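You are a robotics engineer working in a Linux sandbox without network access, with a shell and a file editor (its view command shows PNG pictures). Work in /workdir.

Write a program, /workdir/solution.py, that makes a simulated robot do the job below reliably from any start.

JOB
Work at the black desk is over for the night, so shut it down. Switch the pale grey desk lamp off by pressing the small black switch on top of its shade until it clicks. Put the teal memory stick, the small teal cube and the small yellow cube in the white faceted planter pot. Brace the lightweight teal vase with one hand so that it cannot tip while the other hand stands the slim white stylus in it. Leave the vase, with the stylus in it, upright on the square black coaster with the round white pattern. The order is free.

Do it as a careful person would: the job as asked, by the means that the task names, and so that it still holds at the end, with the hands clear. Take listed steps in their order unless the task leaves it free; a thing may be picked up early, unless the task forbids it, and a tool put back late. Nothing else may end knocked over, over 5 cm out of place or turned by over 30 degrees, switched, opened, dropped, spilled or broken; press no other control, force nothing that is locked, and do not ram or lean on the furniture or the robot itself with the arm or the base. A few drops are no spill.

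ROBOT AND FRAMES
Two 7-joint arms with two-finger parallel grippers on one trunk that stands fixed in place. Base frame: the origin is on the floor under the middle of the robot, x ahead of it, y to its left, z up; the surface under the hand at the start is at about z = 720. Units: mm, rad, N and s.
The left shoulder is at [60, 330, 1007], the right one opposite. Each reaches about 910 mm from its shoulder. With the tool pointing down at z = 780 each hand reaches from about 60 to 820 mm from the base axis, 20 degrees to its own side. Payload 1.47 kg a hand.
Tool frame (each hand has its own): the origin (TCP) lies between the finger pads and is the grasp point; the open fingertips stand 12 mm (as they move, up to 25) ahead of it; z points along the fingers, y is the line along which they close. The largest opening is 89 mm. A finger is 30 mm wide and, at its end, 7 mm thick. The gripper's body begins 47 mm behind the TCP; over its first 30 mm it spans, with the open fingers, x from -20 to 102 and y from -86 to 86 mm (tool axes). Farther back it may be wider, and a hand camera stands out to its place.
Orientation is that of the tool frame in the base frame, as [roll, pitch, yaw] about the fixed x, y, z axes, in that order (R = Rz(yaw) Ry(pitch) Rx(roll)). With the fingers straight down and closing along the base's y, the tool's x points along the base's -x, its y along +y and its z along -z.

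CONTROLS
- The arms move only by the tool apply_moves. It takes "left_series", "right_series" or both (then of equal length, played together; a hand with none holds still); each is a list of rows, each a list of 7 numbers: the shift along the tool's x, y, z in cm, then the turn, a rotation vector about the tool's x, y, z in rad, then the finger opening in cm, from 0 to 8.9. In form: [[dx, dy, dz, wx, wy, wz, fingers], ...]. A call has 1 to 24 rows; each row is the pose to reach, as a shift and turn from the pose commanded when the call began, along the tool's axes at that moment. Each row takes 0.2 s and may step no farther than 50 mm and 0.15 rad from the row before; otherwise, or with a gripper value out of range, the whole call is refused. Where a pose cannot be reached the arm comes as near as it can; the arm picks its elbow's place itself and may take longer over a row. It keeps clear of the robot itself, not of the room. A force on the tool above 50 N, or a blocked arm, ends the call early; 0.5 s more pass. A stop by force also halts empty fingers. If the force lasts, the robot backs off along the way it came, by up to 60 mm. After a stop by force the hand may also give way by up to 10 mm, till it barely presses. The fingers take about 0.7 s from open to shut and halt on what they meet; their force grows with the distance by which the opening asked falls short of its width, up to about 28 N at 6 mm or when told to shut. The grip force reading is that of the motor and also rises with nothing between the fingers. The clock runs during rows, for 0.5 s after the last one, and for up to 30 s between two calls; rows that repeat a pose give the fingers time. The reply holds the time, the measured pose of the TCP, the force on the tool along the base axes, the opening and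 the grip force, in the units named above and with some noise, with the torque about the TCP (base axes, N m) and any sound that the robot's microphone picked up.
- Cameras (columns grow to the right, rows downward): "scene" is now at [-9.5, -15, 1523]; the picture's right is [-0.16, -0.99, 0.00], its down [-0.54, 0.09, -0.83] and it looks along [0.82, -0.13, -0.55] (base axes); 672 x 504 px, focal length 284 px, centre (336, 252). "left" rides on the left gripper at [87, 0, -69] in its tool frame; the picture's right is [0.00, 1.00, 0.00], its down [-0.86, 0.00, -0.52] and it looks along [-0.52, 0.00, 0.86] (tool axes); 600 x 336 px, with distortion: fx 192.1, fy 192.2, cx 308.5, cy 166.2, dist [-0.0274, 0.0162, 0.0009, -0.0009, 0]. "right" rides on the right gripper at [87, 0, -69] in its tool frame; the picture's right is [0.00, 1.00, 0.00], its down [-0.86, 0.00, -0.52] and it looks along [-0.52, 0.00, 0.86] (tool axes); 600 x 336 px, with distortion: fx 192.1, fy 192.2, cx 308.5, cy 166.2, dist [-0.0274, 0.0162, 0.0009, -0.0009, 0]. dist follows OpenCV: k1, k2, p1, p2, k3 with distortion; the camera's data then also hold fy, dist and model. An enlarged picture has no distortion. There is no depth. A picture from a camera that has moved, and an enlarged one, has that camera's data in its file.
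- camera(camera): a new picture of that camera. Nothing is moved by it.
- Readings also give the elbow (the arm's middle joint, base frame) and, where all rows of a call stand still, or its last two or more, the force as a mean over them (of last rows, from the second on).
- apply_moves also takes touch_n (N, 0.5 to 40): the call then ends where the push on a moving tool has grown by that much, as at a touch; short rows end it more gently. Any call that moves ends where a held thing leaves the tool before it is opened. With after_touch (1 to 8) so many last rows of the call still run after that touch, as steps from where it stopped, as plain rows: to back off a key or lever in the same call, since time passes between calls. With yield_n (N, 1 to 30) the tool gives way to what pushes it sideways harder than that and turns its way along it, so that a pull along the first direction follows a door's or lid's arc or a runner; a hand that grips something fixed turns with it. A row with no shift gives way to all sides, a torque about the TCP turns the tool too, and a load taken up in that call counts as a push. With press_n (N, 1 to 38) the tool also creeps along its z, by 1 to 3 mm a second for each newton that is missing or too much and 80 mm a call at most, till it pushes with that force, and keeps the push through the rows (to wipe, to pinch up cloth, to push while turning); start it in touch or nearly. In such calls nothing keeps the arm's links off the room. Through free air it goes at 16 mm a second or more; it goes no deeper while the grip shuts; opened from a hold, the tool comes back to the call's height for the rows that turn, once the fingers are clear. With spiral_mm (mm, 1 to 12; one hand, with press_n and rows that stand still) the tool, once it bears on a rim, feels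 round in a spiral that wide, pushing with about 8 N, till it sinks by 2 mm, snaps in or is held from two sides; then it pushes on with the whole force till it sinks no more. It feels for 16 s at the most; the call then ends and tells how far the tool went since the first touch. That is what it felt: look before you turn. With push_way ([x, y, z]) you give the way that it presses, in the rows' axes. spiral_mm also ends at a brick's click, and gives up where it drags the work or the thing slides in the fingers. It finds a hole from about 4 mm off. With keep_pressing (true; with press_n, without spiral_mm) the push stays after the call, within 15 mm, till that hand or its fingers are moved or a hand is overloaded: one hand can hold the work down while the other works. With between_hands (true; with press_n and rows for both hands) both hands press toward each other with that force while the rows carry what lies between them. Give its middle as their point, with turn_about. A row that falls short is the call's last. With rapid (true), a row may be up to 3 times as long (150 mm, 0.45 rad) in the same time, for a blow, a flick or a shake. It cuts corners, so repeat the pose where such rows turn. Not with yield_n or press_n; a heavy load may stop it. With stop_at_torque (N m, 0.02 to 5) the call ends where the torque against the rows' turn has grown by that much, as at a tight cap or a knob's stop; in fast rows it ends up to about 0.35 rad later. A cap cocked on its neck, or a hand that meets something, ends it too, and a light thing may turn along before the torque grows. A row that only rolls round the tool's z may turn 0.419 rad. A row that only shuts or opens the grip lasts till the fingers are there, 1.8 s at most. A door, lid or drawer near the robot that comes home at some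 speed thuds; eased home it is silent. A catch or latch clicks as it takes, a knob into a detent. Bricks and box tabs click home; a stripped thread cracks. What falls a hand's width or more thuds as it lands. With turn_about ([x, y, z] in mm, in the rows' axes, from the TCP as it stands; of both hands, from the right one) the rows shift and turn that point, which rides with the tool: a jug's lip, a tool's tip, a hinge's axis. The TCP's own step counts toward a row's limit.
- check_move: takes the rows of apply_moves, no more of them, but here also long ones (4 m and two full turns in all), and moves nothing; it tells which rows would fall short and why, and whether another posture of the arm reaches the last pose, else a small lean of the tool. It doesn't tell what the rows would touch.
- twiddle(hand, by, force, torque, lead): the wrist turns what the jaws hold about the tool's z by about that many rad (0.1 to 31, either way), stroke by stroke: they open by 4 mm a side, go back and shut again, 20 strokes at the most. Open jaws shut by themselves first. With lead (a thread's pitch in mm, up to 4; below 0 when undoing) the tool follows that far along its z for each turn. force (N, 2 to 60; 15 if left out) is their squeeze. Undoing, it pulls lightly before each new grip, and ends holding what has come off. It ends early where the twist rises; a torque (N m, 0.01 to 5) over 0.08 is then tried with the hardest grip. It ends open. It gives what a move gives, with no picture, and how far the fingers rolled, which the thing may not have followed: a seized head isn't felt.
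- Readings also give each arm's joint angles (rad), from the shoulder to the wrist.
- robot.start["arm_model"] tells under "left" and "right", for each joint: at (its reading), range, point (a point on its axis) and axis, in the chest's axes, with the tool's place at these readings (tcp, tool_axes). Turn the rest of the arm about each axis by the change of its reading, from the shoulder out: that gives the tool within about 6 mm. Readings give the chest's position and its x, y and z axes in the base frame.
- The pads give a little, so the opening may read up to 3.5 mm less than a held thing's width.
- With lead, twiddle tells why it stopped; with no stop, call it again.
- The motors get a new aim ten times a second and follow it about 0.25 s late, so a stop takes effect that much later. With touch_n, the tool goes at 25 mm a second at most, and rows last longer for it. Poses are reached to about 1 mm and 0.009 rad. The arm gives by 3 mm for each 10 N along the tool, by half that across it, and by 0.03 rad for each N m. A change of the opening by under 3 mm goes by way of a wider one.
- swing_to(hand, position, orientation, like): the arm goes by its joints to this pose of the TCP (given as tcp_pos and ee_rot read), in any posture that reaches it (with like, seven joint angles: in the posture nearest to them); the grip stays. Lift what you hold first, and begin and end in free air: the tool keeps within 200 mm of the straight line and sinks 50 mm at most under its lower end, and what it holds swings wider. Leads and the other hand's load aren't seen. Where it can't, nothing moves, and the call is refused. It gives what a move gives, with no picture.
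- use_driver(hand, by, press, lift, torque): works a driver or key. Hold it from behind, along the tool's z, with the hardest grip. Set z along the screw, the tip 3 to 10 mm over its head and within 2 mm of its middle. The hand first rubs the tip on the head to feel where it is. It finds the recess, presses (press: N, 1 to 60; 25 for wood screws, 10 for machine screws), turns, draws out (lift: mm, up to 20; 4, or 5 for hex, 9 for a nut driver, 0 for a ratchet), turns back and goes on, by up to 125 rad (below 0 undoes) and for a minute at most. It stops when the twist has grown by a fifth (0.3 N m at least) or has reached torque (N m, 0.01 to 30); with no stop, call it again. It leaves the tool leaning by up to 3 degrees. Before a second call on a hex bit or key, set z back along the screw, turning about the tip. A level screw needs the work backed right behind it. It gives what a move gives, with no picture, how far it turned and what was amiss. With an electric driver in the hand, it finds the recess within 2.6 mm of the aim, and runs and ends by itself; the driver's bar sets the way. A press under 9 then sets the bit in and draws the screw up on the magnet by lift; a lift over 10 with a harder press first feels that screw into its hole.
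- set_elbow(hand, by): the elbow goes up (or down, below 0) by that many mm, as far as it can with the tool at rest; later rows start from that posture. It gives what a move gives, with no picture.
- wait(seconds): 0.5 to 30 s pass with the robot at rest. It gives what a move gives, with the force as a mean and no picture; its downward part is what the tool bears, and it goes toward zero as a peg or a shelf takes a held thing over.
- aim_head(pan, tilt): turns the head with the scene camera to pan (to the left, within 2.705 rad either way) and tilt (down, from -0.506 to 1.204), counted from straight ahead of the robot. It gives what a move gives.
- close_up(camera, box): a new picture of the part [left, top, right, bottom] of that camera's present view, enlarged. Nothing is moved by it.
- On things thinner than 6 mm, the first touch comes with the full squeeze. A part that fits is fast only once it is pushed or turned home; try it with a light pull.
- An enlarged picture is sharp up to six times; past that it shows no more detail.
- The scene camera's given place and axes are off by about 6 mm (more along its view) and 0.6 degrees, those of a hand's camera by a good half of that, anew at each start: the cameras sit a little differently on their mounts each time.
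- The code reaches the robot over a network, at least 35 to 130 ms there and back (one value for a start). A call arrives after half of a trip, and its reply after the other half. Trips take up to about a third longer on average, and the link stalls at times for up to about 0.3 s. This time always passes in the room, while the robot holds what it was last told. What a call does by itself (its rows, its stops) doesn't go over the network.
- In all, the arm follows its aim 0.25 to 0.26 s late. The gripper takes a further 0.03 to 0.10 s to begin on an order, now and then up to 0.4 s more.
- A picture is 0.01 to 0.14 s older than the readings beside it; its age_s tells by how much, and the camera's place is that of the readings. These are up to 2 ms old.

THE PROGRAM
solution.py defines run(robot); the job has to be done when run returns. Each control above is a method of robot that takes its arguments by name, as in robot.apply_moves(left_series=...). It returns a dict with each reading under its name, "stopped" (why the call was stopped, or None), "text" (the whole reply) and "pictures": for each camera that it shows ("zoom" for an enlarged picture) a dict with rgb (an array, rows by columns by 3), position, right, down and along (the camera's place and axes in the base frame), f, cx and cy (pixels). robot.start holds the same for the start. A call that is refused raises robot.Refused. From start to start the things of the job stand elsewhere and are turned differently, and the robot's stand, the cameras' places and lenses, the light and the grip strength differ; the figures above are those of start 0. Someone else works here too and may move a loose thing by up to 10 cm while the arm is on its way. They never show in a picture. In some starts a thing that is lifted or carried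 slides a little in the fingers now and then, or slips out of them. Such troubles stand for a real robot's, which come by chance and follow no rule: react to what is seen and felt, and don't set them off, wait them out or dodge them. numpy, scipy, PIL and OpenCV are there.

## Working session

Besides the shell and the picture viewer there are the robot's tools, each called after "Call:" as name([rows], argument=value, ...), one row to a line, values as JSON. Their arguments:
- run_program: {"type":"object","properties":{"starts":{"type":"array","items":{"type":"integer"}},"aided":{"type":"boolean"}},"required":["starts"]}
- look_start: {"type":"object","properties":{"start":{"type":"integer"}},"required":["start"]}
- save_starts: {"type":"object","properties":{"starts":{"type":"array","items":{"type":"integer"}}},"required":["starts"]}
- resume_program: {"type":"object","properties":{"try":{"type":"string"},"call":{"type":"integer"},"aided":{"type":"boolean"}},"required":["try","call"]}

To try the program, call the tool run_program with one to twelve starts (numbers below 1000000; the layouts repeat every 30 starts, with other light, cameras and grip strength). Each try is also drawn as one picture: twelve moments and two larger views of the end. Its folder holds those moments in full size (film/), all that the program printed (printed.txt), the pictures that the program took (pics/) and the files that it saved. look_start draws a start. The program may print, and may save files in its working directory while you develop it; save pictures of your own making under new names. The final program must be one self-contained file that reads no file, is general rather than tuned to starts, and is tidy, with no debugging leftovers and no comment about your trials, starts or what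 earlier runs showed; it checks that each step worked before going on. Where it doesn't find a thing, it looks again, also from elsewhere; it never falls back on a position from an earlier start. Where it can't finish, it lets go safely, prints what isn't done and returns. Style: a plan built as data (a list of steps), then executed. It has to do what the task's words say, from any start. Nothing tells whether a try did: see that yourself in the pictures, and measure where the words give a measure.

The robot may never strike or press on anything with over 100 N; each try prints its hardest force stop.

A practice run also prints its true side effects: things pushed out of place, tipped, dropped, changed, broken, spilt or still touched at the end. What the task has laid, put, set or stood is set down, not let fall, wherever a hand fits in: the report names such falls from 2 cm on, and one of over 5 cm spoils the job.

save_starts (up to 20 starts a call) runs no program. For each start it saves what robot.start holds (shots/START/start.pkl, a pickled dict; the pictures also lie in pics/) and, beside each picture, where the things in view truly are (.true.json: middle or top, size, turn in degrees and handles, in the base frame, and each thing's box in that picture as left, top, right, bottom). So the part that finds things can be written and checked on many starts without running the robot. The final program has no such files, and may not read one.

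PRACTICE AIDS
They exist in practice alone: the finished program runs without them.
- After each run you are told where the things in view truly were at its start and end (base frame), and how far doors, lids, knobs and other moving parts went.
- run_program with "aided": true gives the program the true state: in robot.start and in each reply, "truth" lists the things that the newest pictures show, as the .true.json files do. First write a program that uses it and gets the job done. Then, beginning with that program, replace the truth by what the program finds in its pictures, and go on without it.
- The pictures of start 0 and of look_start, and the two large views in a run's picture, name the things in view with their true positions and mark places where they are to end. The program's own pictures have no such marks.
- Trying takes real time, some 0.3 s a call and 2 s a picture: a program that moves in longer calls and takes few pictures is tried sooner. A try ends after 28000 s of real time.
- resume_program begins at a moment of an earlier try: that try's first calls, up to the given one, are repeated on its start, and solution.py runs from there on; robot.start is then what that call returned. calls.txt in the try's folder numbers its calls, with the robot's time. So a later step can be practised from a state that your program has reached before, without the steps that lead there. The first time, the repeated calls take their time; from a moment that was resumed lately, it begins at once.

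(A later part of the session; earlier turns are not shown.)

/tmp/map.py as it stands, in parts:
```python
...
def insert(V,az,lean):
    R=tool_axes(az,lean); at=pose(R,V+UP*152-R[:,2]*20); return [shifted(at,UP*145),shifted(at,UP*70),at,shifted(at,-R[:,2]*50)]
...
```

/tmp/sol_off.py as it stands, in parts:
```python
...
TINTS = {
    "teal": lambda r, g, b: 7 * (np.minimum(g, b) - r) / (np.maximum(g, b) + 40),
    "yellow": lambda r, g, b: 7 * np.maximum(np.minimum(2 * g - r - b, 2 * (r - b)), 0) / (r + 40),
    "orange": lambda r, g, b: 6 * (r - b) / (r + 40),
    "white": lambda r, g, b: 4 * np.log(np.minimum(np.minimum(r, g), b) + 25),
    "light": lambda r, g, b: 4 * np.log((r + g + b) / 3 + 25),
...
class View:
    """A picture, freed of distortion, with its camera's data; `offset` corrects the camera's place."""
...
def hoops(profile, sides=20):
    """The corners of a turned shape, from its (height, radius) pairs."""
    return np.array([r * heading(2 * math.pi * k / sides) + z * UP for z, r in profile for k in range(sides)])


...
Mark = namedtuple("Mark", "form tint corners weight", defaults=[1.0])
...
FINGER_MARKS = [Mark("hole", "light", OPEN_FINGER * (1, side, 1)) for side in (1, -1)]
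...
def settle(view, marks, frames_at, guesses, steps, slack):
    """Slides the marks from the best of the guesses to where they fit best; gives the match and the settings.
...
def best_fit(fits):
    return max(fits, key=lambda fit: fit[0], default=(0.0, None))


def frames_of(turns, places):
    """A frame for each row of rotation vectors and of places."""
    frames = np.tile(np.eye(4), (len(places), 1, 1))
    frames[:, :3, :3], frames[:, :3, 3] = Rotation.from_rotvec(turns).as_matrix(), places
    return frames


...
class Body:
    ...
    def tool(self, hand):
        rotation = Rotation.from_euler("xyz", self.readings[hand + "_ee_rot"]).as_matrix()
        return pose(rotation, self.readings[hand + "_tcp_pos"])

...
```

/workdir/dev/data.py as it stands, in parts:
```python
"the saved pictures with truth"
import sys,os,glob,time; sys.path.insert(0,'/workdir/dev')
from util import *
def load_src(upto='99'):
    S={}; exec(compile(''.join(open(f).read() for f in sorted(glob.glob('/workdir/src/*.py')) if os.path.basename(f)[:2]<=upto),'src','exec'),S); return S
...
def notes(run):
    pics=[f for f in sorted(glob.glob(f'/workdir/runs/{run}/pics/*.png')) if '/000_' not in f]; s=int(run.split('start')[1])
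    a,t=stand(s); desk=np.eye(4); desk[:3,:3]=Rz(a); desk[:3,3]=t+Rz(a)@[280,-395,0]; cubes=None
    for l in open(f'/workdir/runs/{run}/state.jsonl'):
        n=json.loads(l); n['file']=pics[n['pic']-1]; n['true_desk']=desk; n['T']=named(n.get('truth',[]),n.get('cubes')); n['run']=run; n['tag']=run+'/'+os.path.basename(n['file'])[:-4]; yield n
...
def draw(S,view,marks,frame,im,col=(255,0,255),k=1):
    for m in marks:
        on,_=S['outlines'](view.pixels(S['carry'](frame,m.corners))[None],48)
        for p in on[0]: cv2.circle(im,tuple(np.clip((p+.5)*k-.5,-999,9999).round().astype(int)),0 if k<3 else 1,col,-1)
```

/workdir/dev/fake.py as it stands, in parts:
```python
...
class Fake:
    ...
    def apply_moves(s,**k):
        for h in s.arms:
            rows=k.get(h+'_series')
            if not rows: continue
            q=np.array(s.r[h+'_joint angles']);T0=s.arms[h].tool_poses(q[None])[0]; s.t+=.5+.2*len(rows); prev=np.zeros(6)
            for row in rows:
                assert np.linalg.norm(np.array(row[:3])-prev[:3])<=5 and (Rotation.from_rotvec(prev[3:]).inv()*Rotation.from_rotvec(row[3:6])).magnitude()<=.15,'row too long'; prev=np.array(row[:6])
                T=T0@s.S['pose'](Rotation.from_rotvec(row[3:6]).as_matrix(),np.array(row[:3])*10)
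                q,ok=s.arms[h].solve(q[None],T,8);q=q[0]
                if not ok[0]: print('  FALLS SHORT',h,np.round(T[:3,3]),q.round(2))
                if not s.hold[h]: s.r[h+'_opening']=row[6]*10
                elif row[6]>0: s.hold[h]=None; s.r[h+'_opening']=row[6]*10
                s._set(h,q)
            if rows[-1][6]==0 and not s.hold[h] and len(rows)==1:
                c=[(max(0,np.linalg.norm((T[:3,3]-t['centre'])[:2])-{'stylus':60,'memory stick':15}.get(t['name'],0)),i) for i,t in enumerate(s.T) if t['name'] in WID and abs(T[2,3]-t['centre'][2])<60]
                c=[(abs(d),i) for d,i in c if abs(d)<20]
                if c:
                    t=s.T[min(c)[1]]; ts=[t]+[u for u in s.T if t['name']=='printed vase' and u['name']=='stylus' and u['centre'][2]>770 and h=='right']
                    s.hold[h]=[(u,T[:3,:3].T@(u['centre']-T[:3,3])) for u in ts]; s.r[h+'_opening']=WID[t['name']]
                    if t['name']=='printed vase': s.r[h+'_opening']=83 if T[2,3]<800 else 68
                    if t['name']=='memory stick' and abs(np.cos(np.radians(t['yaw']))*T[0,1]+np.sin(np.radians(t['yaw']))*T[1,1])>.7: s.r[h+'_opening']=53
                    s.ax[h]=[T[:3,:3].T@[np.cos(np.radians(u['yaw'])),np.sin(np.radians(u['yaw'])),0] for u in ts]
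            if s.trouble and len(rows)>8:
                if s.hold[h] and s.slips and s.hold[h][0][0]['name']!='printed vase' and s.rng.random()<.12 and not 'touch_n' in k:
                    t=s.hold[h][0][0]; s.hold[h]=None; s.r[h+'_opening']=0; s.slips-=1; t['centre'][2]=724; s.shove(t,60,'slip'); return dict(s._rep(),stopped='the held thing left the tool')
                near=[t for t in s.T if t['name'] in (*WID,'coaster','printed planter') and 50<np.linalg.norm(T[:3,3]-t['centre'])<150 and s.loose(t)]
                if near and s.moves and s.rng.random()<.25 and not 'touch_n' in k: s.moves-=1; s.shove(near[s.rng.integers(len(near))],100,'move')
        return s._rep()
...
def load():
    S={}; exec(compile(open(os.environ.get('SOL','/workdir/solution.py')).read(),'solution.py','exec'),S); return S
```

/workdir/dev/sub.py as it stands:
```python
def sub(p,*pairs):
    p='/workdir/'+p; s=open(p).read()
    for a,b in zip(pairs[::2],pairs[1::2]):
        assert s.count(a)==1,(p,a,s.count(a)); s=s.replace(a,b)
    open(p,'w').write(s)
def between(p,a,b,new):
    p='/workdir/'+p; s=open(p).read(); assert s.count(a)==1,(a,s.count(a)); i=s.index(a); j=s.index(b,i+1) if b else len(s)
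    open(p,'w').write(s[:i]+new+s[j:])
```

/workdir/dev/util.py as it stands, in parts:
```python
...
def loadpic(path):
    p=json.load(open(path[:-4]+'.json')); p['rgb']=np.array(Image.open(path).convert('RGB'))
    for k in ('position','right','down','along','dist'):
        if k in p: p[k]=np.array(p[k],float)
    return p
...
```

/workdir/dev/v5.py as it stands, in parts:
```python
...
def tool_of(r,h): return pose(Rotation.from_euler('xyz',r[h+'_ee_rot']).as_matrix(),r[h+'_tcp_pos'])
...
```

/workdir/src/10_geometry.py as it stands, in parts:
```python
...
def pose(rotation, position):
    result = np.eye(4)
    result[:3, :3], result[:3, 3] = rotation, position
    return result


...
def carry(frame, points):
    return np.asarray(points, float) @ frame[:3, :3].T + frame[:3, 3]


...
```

```bash
cd /workdir && pkill -f offline.py; python3 - <<'EOF'
import sys; sys.path.insert(0,'/workdir/dev')
from sub import *
sub('dev/fake.py',"c=[(abs(d),i) for d,i in c if abs(d)<20]","c=[(abs(d)-20*(s.T[i]['name']=='printed vase'),i) for d,i in c if abs(d)<20]")
EOF
for s in 1 7 15 17 20 4; do echo "--- $s"; grep -n "TIGHT\|Setback\|FALLS" /tmp/off$s.txt | grep -v "missed the vase" | head -8; done
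cat > /tmp/c1.py <<'EOF'
import sys; sys.path.insert(0,'/workdir/dev')
from data import *
S=load_src('55'); globals().update(S)
run=sys.argv[1]
n=[n for n in notes(run) if n['what'][0]=='calibrate'][0]
v=View(loadpic(n['file'])); tool=tool_of(n,'right')
frames = lambda shifts: tool @ frames_of(0 * shifts, shifts)
along = v.axes[2] @ tool[:3, :3]
for d in (-9,-3,3,9): print(settle(v, FINGER_MARKS, frames, [d * along], (1, 1, 1), 5))
sc,sh=best_fit(settle(v, FINGER_MARKS, frames, [d * along], (1, 1, 1), 5) for d in (-9,-3,3,9))
im=cv2.resize(v.rgb.clip(0,255).astype(np.uint8),None,fx=2,fy=2,interpolation=cv2.INTER_CUBIC)
draw(S,v,FINGER_MARKS,frames(sh[None])[0],im,k=2); draw(S,v,FINGER_MARKS,tool,im,col=(0,255,0),k=2)
cv2.imwrite('/workdir/pics/m.png',im[...,::-1])
EOF
python3 /tmp/c1.py 011_start0
```

```text
--- 1
63:   TIGHT right -4 [409.  13. 743.]
69:   TIGHT right -4 [ 281. -195.  740.]
--- 7
94:   TIGHT right 6 [448.  83. 751.]
95:   TIGHT right 3 [448.  93. 751.]
96:   TIGHT right 3 [448. 102. 751.]
97:   TIGHT right 4 [448. 112. 751.]
98:   TIGHT right 6 [448. 122. 751.]
99:   TIGHT right 7 [448. 131. 751.]
105:   TIGHT right -5 [ 382. -166.  740.]
107:   TIGHT right -5 [ 382. -166.  740.]
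--- 15
97:   TIGHT right 1 [ 377.  -37. 1035.]
98:   TIGHT right -12 [ 367.  -39. 1031.]
99:   TIGHT right -19 [ 358.  -45. 1028.]
100:   TIGHT right -25 [ 350.  -52. 1025.]
101:   TIGHT right -42 [ 345.  -63. 1022.]
102:   TIGHT right -60 [ 346.  -79. 1017.]
104:   TIGHT right -32 [ 356.  -91. 1033.]
105:   TIGHT right -21 [ 364. -102. 1048.]
--- 17
62:   TIGHT right -4 [440. -81. 743.]
68:   TIGHT right -4 [ 400. -116.  740.]
--- 20
62:   TIGHT right -4 [252.  -0. 743.]
69:   TIGHT right -4 [ 345. -258.  740.]
--- 4
43:Setback: the right hand has no room to take the yellow cube.
54:Setback: the right hand has no room to take the yellow cube.
62:Setback: the right hand has no room to take the yellow cube.Traceback (most recent call last):
  File "/tmp/c1.py", line 6, in <module>
    v=View(loadpic(n['file'])); tool=tool_of(n,'right')
                                     ^^^^^^^
NameError: name 'tool_of' is not defined
```

View /workdir/pics/m.png

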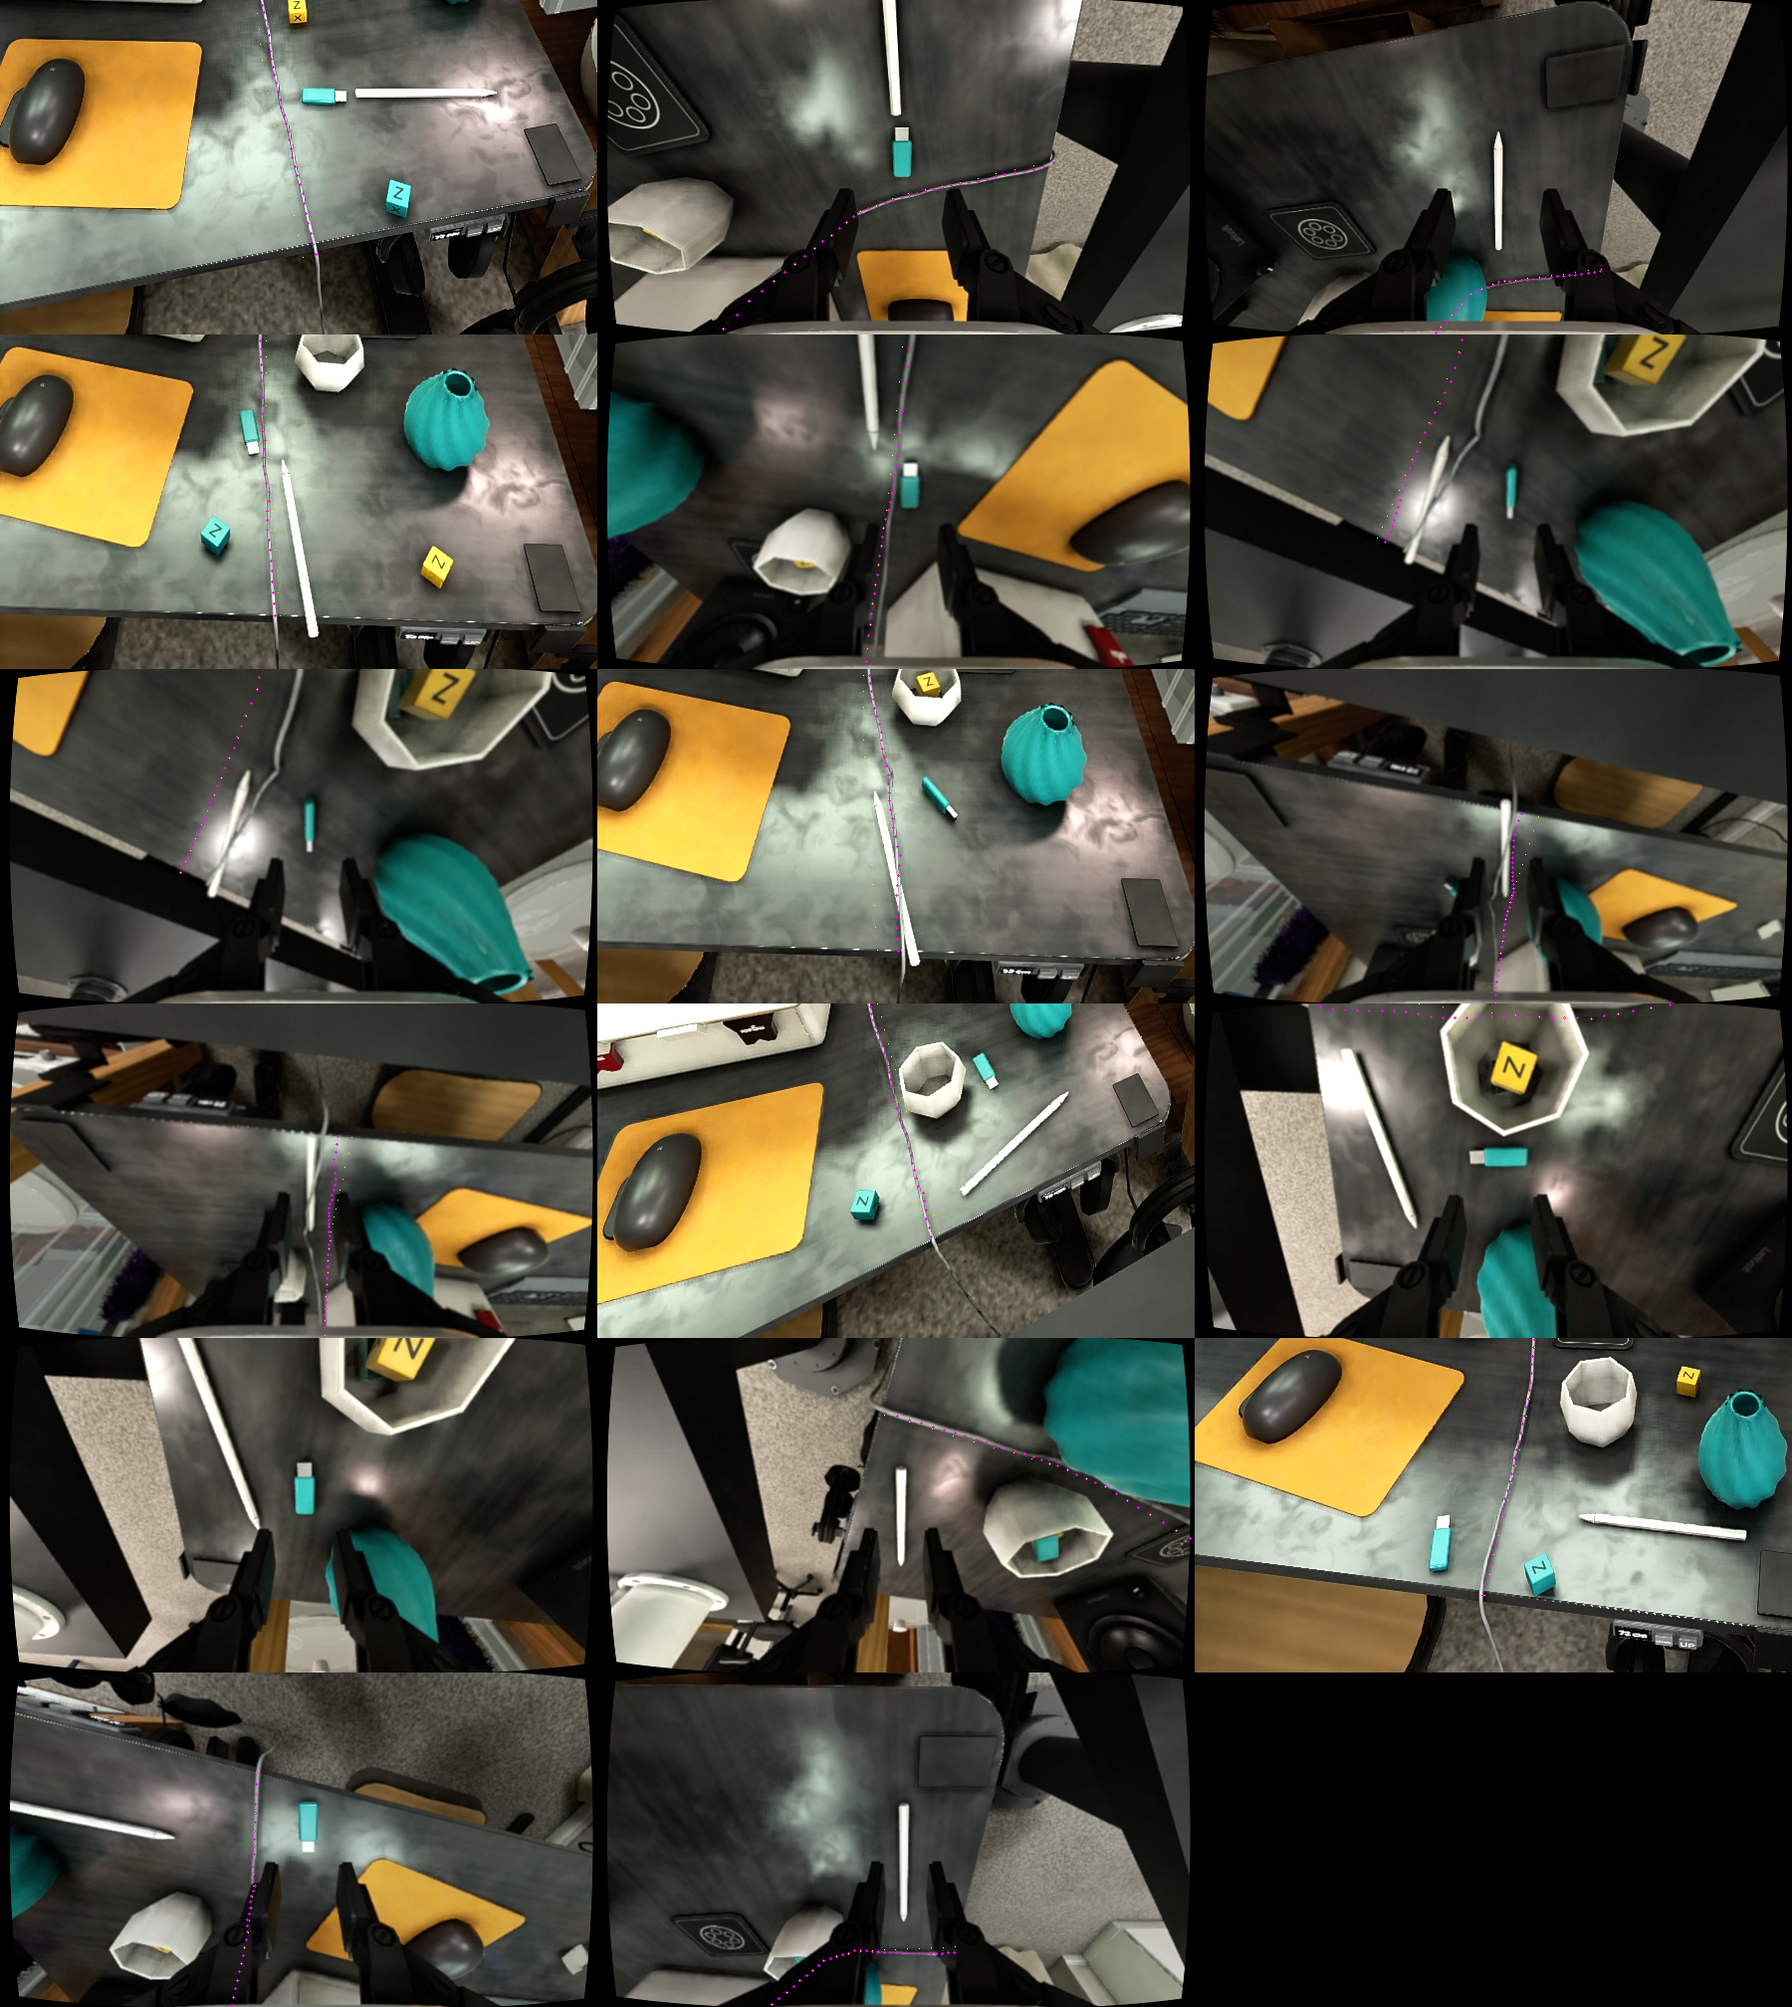

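```bash
cd /workdir && cat >> dev/data.py <<'EOF'
def tool_of(n,h):
    from scipy.spatial.transform import Rotation
    T=np.eye(4); T[:3,:3]=Rotation.from_euler('xyz',n[h+'_ee_rot']).as_matrix(); T[:3,3]=n[h+'_tcp_pos']; return T
EOF
python3 /tmp/c1.py 011_start0; sed -n 88,108p /tmp/off15.txt | cut -c1-170
```

```text
(np.float64(0.5272409617900848), array([-4.71264375, -2.96933193,  0.27066811]))
(np.float64(0.5274190604686737), array([-4.69588125, -2.96894398,  0.2464727 ]))
(np.float64(0.5267212092876434), array([-4.67911875, -2.96855602,  0.2222773 ]))
(np.float64(0.5305781662464142), array([-1.38110625, -0.46816807,  2.38558189]))
== pick stylus  
  [72] t=107.4 (1+0s) apply r24 [553.8, -111.0, 1029.3] F=[0.3, -0.1, 0.0] w=27.0 q=[1.2, -0.2, -0.7, 2.3, 1.7, 0.0, 0.7]  
  [73] t=109.9 (0+0s) apply r10 [304.6, -261.4, 821.2] F=[0.3, -0.1, 0.0] w=27.0 q=[1.7, -0.7, -1.2, 2.7, 2.2, -0.7, 0.2]  
  [74] camera right pic 15
  [75] t=111.2 (0+0s) apply r4 [311.1, -251.0, 763.5] F=[0.3, -0.1, 0.0] w=27.0 q=[2.0, -0.5, -1.6, 2.7, 2.1, -0.4, 0.3]  
  [76] t=113.3 (0+0s) apply r8 [312.9, -248.2, 745.9] F=[0.3, -0.1, 0.0] w=27.0 q=[2.2, -0.4, -1.7, 2.7, 2.0, -0.4, 0.4]  
  [77] t=114.0 (0+0s) apply r1 [312.9, -248.2, 745.9] F=[0.3, -0.1, 0.0] w=8 q=[2.2, -0.4, -1.7, 2.7, 2.0, -0.4, 0.4]  
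  [78] t=115.3 (0+0s) apply r4 [312.9, -248.2, 782.9] F=[0.3, -0.1, 0.0] w=8 q=[1.9, -0.6, -1.4, 2.7, 2.2, -0.5, 0.3]  
  [79] t=120.6 (2+0s) apply r24 [394.8, -37.8, 1040.7] F=[0.3, -0.1, 0.0] w=8 q=[1.7, -1.1, -1.2, 2.7, 0.2, 0.3, -0.8]  
   TIGHT right 1 [ 377.  -37. 1035.]
   TIGHT right -12 [ 367.  -39. 1031.]
   TIGHT right -19 [ 358.  -45. 1028.]
   TIGHT right -25 [ 350.  -52. 1025.]
   TIGHT right -42 [ 345.  -63. 1022.]
   TIGHT right -60 [ 346.  -79. 1017.]
  [80] t=122.5 (0+0s) apply r7 [345.7, -78.5, 1017.3] F=[0.3, -0.1, 0.0] w=8 q=[1.8, -1.4, -1.4, 2.4, -0.0, 1.0, -1.5]  
   TIGHT right -32 [ 356.  -91. 1033.]
   TIGHT right -21 [ 364. -102. 1048.]
   TIGHT right -9 [ 369. -111. 1063.]
   TIGHT right 5 [ 372. -118. 1076.]
  [81] t=126.0 (4+0s) apply r15 [345.6, -52.4, 995.0] F=[0.3, -0.1, 0.0] w=8 q=[1.6, -0.4, -0.6, 2.3, -0.5, 1.2, -1.2]  
```

View /workdir/pics/m.png

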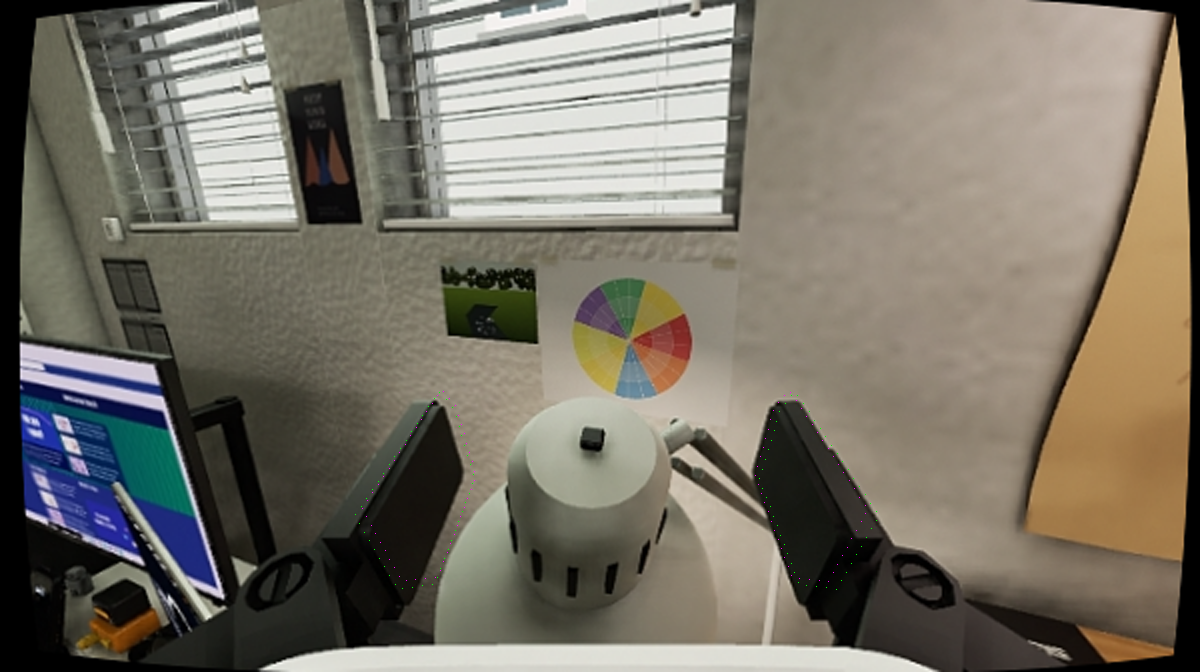

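```bash
cd /workdir && cat > /tmp/c2.py <<'EOF'
import sys; sys.path.insert(0,'/workdir/dev')
from data import *
S=load_src('55'); globals().update(S)
n=[n for n in notes('011_start0') if n['what'][0]=='calibrate'][0]
v=View(loadpic(n['file'])); tool=tool_of(n,'right')
print(carry(np.linalg.inv(tool),v.position), v.axes@tool[:3,:3], v.focal, v.centre)
k=7
im=cv2.resize((255*(v.rgb.clip(0,255)/255)**.6).astype(np.uint8),None,fx=k,fy=k,interpolation=cv2.INTER_CUBIC)
for x in range(0,600,10):
    for y in range(0,336,10): cv2.circle(im,(int((x+.5)*k),int((y+.5)*k)),1,(255,0,0),-1)
for x in range(0,600,20): cv2.putText(im,str(x),(x*k-10,195*k),0,.5,(255,0,0),1)
for y in range(200,336,20):
    for x in (122,372): cv2.putText(im,str(y),(x*k,y*k+8),0,.5,(255,0,0),1)
cv2.imwrite('/workdir/pics/m.png',np.hstack([im[190*k:,120*k:240*k],im[190*k:,370*k:490*k]])[...,::-1])
EOF
python3 /tmp/c2.py
```

```text
[ 8.66840114e+01 -7.63691349e-02 -6.97874368e+01] [[ 7.88714383e-04  9.99916789e-01  4.39135579e-04]
 [-8.55398886e-01  8.28474623e-04 -5.18063876e-01]
 [-5.18039583e-01  6.46593567e-05  8.55342432e-01]] [192.1 192.2] [308.  165.7]
```

View /workdir/pics/m.png

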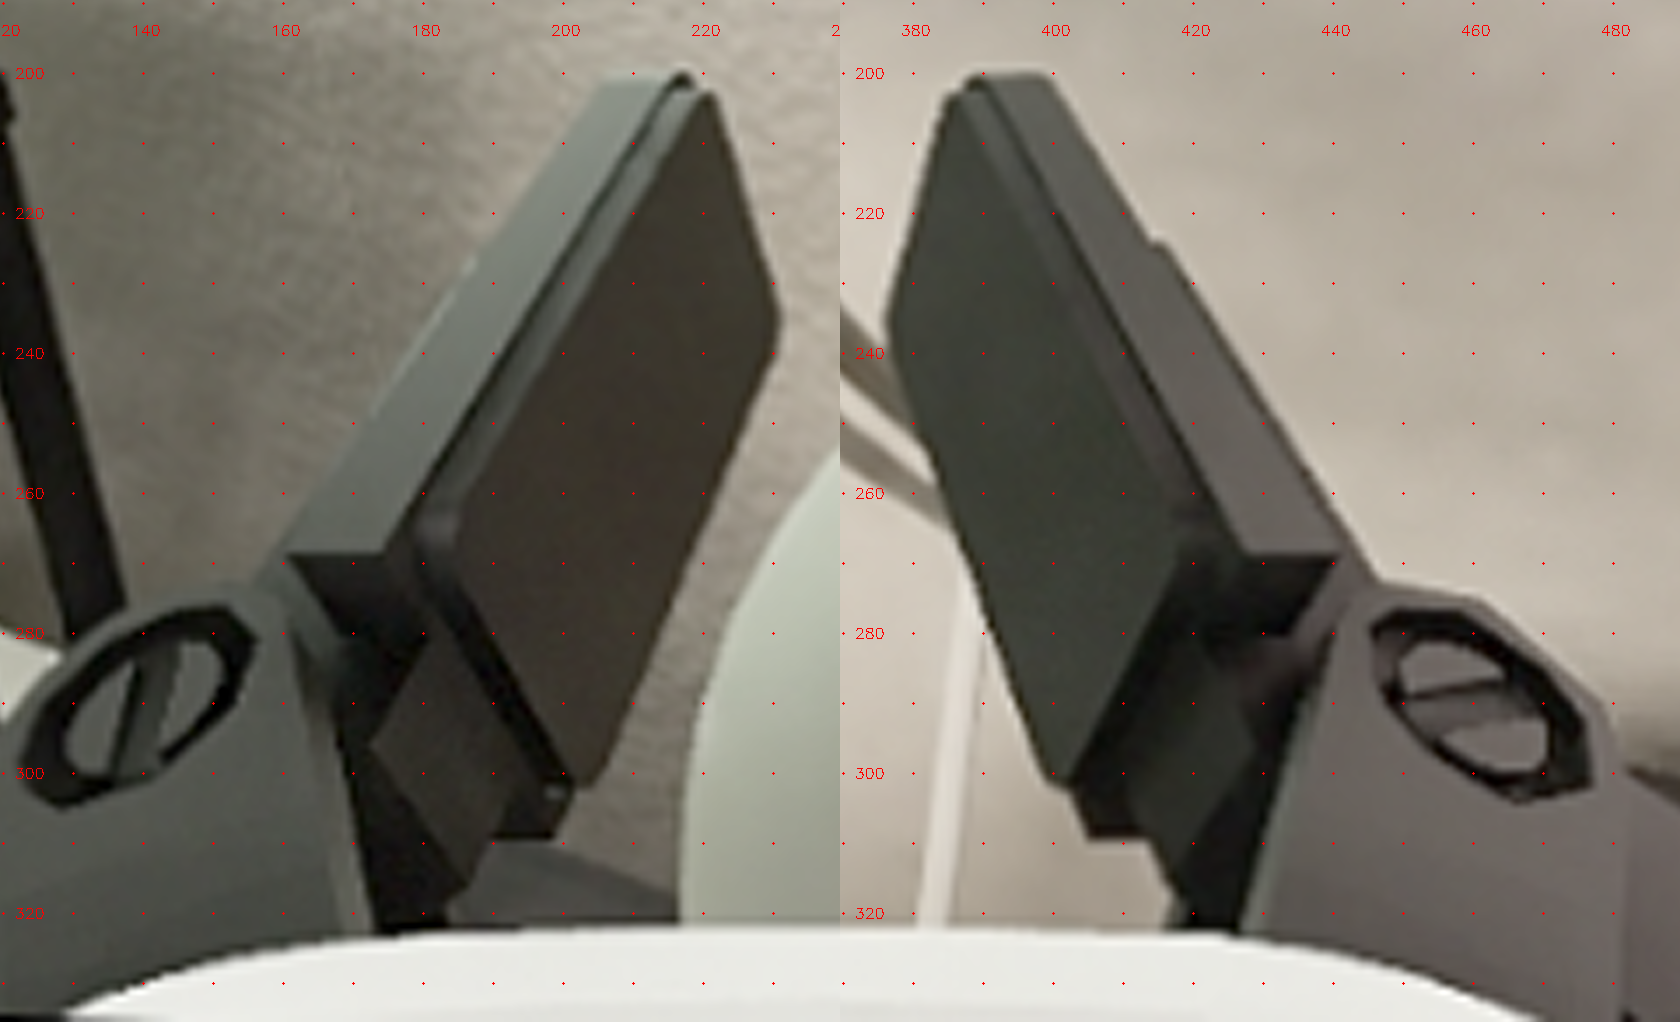

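```bash
cd /workdir && cat > /tmp/c3.py <<'EOF'
import sys; sys.path.insert(0,'/workdir/dev')
from data import *
S=load_src('55'); globals().update(S)
T=[]
for s in range(0,30,2):
  for h in ('right','left'):
    v=View(loadpic(f'/workdir/shots/{s}/pics/000_{h}.png'))
    im=(255*(v.rgb.clip(0,255)/255)**.55).astype(np.uint8)
    T.append(np.hstack([im[180:,100:250],im[180:,366:516]]))
M=np.vstack([np.hstack(T[i:i+4]) for i in range(0,28,4)])
cv2.imwrite('/workdir/pics/m.png',cv2.resize(M,None,fx=1.5,fy=1.5,interpolation=cv2.INTER_CUBIC)[...,::-1])
EOF
python3 /tmp/c3.py
```

```text
(no output)
```

View /workdir/pics/m.png

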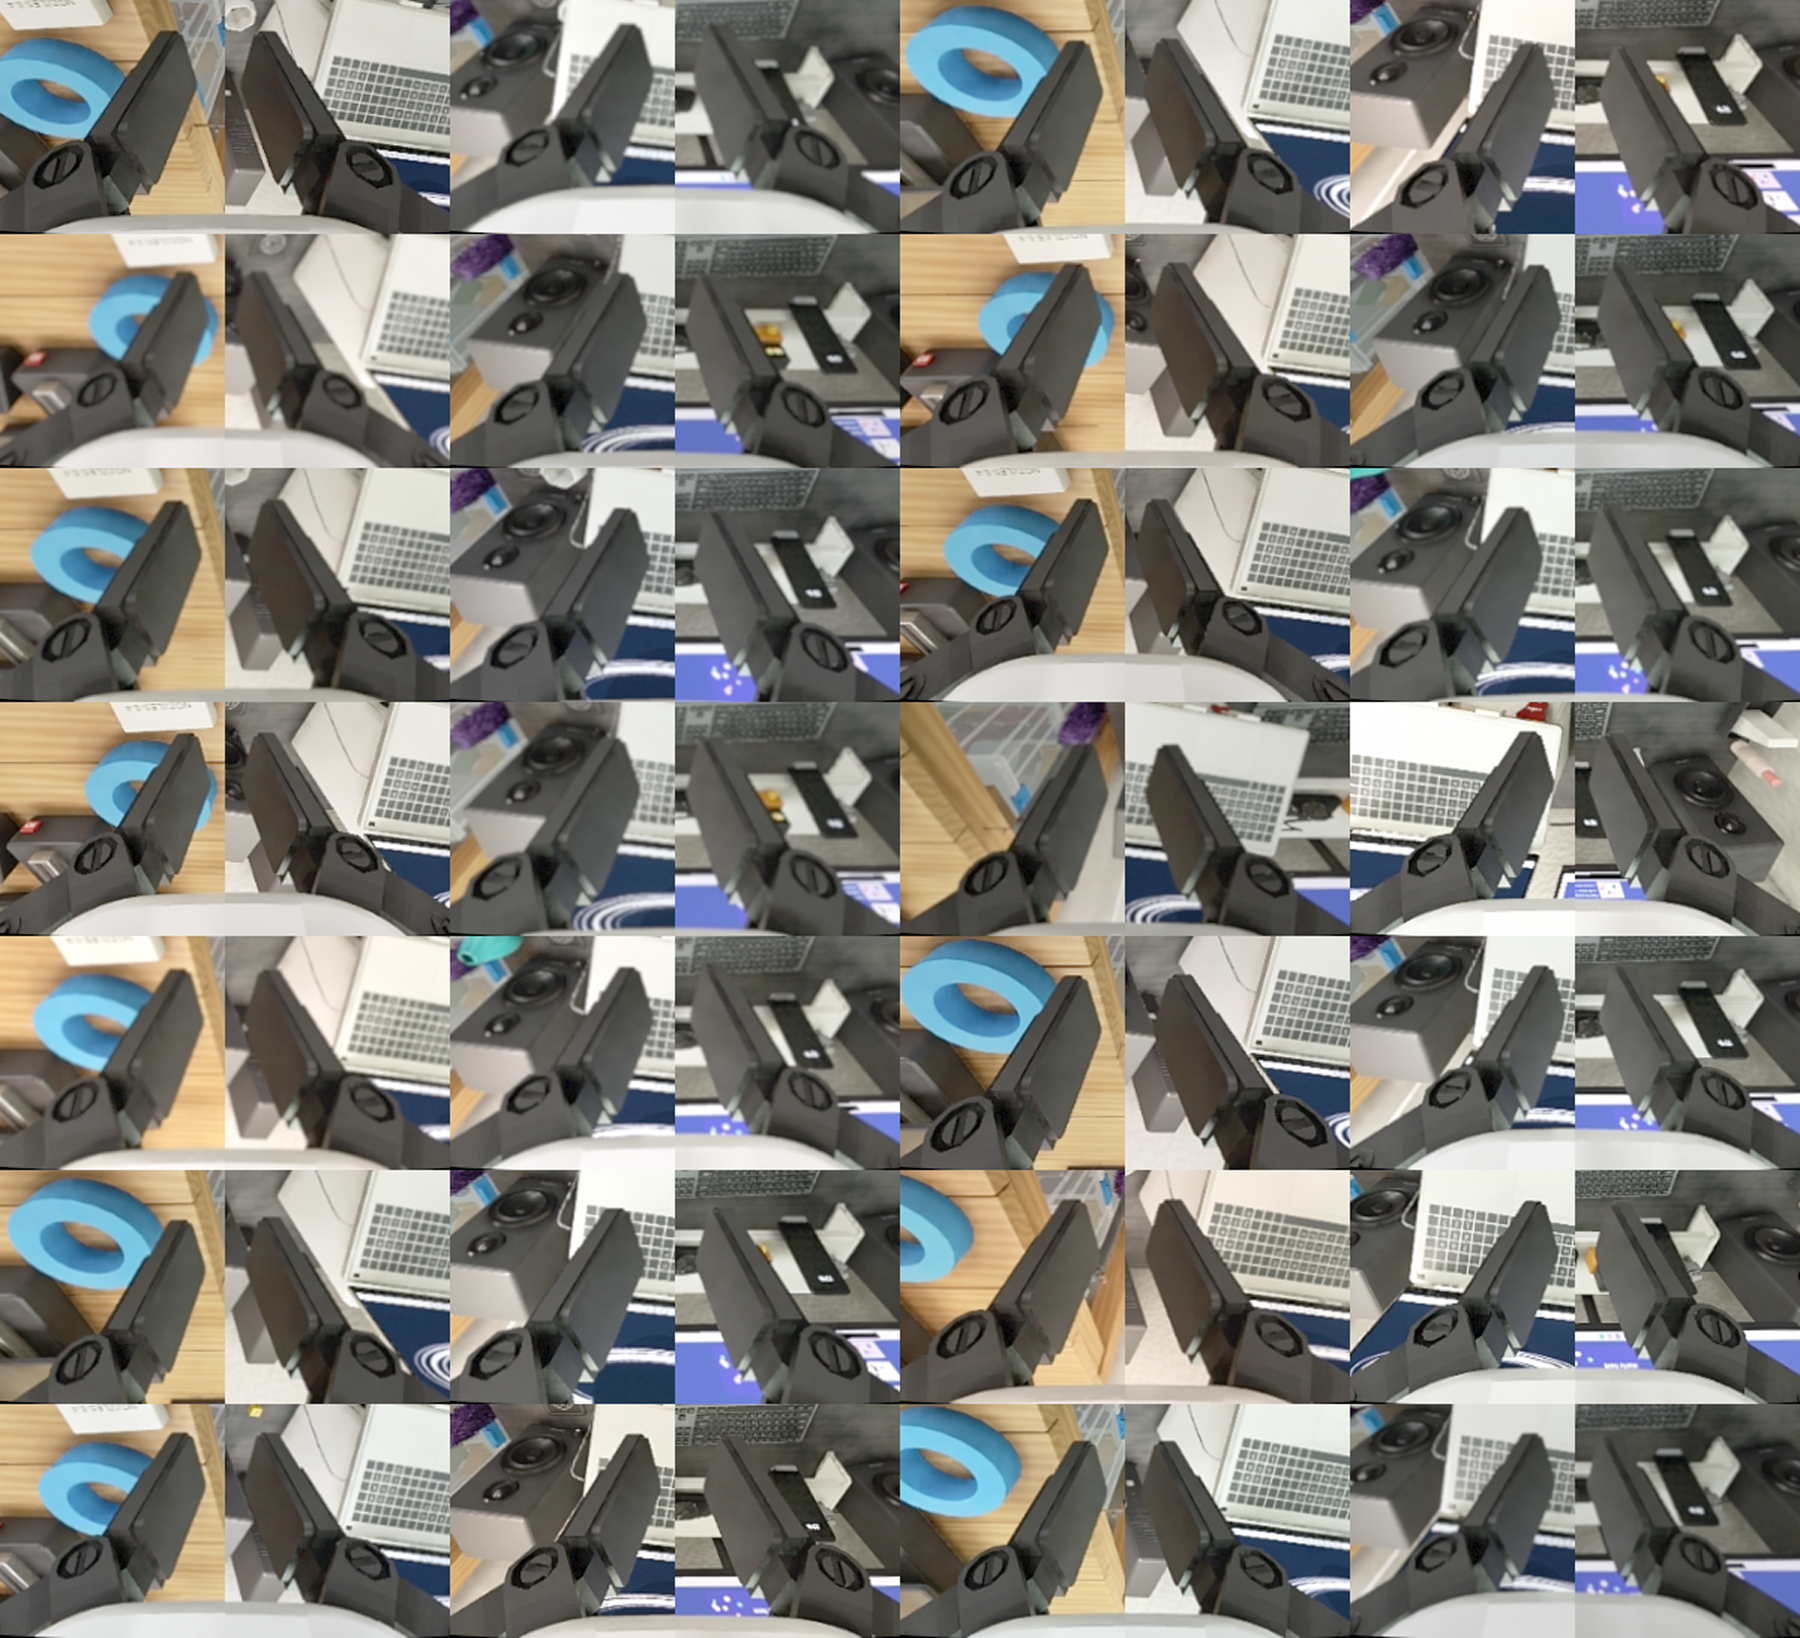

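```bash
cd /workdir && cat > dev/c4.py <<'EOF'
import sys; sys.path.insert(0,'/workdir/dev')
from data import *
S=load_src('55'); globals().update(S)
TINTS['dark']=lambda r,g,b: -6*np.log((r+g+b)/3+5)
def marks(r,form,y=56.1,z=-35,x=14):
    return [Mark(form,'dark',hoops([(0,r)],16)[:,::-1]+(x,y*s,z)) for s in(1,-1)]
def fit(pic,tool,M):
    v=View(pic); fr=lambda s: tool@frames_of(0*s,s); along=v.axes[2]@tool[:3,:3]
    G=np.mgrid[-9:10:1.5,-9:10:1.5,-12:13:2].reshape(3,-1).T@(v.axes@tool[:3,:3])
    return settle(v,M,fr,G,(1,1,1),1)
P=[]
for s in range(30):
    st=pickle.load(open(f'/workdir/shots/{s}/start.pkl','rb'))
    for h in('right','left'): P.append((s,h,st['pictures'][h],tool_of(st,h)))
if __name__=='__main__':
  for M,name in [(marks(5.6,'patch'),'patch5.6'),(marks(5.2,'patch'),'patch5.2'),(marks(6,'patch'),'patch6'),(marks(4.6,'line'),'line4.6'),(marks(5,'line'),'line5')]:
    t=time.time(); R=[fit(p,T,M) for _,_,p,T in P[:20]]
    print(name,f'{(time.time()-t)/20:.2f}s',np.round([r[0] for r in R],2)); print('   ',[r[1].round(1).tolist() for r in R[:8]])
EOF
python3 dev/c4.py
```

```text
patch5.6 0.17s [0.71 0.77 0.62 0.79 0.76 0.77 0.74 0.73 0.73 0.79 0.77 0.74 0.72 0.78
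 0.8  0.77 0.77 0.78 0.69 0.78]
    [[-7.5, 4.2, 5.2], [-7.0, 6.0, 9.5], [7.7, 0.8, 1.2], [-7.0, 7.5, 4.8], [-11.8, 5.3, 5.2], [-13.1, 8.0, 2.7], [-14.1, 4.2, 6.9], [-11.1, 4.5, 8.4]]
patch5.2 0.19s [0.93 0.95 0.92 0.96 0.82 0.92 0.92 0.95 0.94 0.93 0.96 0.96 0.88 0.96
 0.91 0.93 0.87 0.89 0.88 0.93]
    [[1.5, -2.7, 0.8], [2.1, -1.0, 4.5], [-4.4, 2.7, 6.1], [2.6, -0.2, -0.2], [-3.6, -1.2, 0.4], [-3.3, 0.5, -1.8], [-3.6, -3.0, 2.1], [-5.4, 0.3, 5.3]]
patch6 0.25s [0.63 0.71 0.67 0.71 0.67 0.68 0.64 0.7  0.57 0.72 0.65 0.72 0.67 0.69
 0.75 0.72 0.69 0.69 0.62 0.68]
    [[0.5, -2.8, 2.5], [8.0, -1.0, -10.5], [2.3, 2.5, -8.9], [-7.7, 8.0, 4.8], [-13.7, 6.3, 5.9], [-12.8, 7.8, 2.2], [-4.6, -3.0, 4.1], [1.8, 0.2, -9.1]]
line4.6 0.30s [0.41 0.47 0.29 0.49 0.41 0.39 0.33 0.36 0.17 0.47 0.27 0.29 0.44 0.37
 0.47 0.48 0.45 0.55 0.44 0.45]
    [[-12.4, 7.5, 7.2], [-7.5, 5.7, 9.2], [2.0, 2.5, -7.9], [-6.9, 7.0, 4.1], [-8.7, -5.0, 2.5], [-9.3, -3.5, 1.0], [-12.1, 2.7, 5.9], [1.1, 0.2, -8.4]]
line5 0.34s [0.19 0.27 0.2  0.25 0.23 0.36 0.15 0.26 0.21 0.31 0.21 0.16 0.26 0.35
 0.46 0.36 0.35 0.37 0.25 0.41]
    [[4.6, -2.8, 6.8], [-2.3, -1.2, -10.7], [-9.3, 2.7, 0.8], [4.4, -0.3, -9.6], [2.1, -0.5, -12.6], [-1.0, 0.5, -11.0], [2.6, -3.0, -12.3], [-4.3, 8.5, -10.5]]
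```

```bash
cd /workdir && cat > /tmp/c5.py <<'EOF'
import sys; sys.path.insert(0,'/workdir/dev')
from c4 import *
for r in (4.8,4.95,5.1,5.25):
    M=marks(r,'patch'); R=[fit(p,T,M) for _,_,p,T in P]; sc=np.array([x[0] for x in R]); sh=np.array([x[1] for x in R])
    print(r,'min',np.sort(sc)[:4].round(2),'mean',sc.mean().round(3),'shift mean',sh.mean(0).round(2),'sd',sh.std(0).round(1),'max',np.abs(sh).max(0).round(1))
    for run,true in(('011_start0',(1,-3,.2)),('010_start31',(-1.5,3.4,.4)),(None,(3.8,-1.8,-6.5)),(None,(.5,1.5,-2))):
        run=run or glob.glob('/workdir/runs/010_start%d'%(47 if true[0]>3 else 59))[0].split('/')[-1]
        st=pickle.load(open(f"/workdir/shots/{int(run.split('start')[1])%30}/start.pkl",'rb')); pic=loadpic(f'/workdir/runs/{run}/pics/000_right.png'); Rr=tool_of(st,'right')[:3,:3]
        T=pose(Rr,np.array(pic['position'])-Rr@(86.7,0,-69.4))
        s,o=fit(pic,T,M); print('   ',run,round(s,2),o.round(1),true)
print([carry(np.linalg.inv(T),p['position']).round(1) for _,_,p,T in P[:6]])
EOF
ls runs; python3 /tmp/c5.py
```

```text
003_start0
004_start0
005_start0
006_start0
007_start0
008_start0
009_start0
010_start31
010_start47
010_start59
011_start0
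4.8 min [0.95 0.96 0.96 0.98] mean 0.993 shift mean [-1.36 -0.61  1.91] sd [3.1 1.9 3.4] max [8.2 5.7 8.3]
    011_start0 1.0 [ 1.3 -3.   0.5] (1, -3, 0.2)
    010_start31 1.0 [-1.5  3.3  1.2] (-1.5, 3.4, 0.4)
    010_start47 0.97 [ 2.8 -2.  -6.2] (3.8, -1.8, -6.5)
    010_start59 1.0 [ 0.   1.  -1.5] (0.5, 1.5, -2)
4.95 min [0.89 0.92 0.93 0.93] mean 0.983 shift mean [-1.27 -0.62  1.92] sd [3.1 1.9 3.4] max [8.2 5.7 8.5]
    011_start0 1.0 [ 1.3 -3.   0.5] (1, -3, 0.2)
    010_start31 0.99 [-1.3  3.3  1.2] (-1.5, 3.4, 0.4)
    010_start47 0.93 [ 3.1 -2.  -6.4] (3.8, -1.8, -6.5)
    010_start59 0.99 [ 0.3  1.  -1.5] (0.5, 1.5, -2)
5.1 min [0.74 0.85 0.86 0.87] mean 0.954 shift mean [-1.28 -0.53  1.95] sd [3.1 2.1 3.4] max [8.  6.8 8.5]
    011_start0 0.97 [ 1.3 -3.   0.5] (1, -3, 0.2)
    010_start31 0.96 [-1.3  3.3  1.2] (-1.5, 3.4, 0.4)
    010_start47 0.87 [ 3.1 -1.7 -6.4] (3.8, -1.8, -6.5)
    010_start59 0.99 [ 0.3  1.2 -1.5] (0.5, 1.5, -2)
5.25 min [0.76 0.78 0.78 0.78] mean 0.897 shift mean [-1.8  -0.91  2.18] sd [3.7 2.5 3.3] max [12.1  9.   8.3]
    011_start0 0.9 [ 1.  -3.   0.5] (1, -3, 0.2)
    010_start31 0.89 [-1.3  3.3  1. ] (-1.5, 3.4, 0.4)
    010_start47 0.8 [ 3.1 -1.7 -5.9] (3.8, -1.8, -6.5)
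    010_start59 0.94 [ 0.3  1.2 -1.5] (0.5, 1.5, -2)
[array([ 87.2,   0.3, -69.2]), array([ 86.8,  -0.1, -69. ]), array([ 87.5,   0.5, -69.1]), array([ 86.9,  -0.2, -68.8]), array([ 86.1,  -0.5, -69.2]), array([ 86.4,  -0.3, -69.2])]
```

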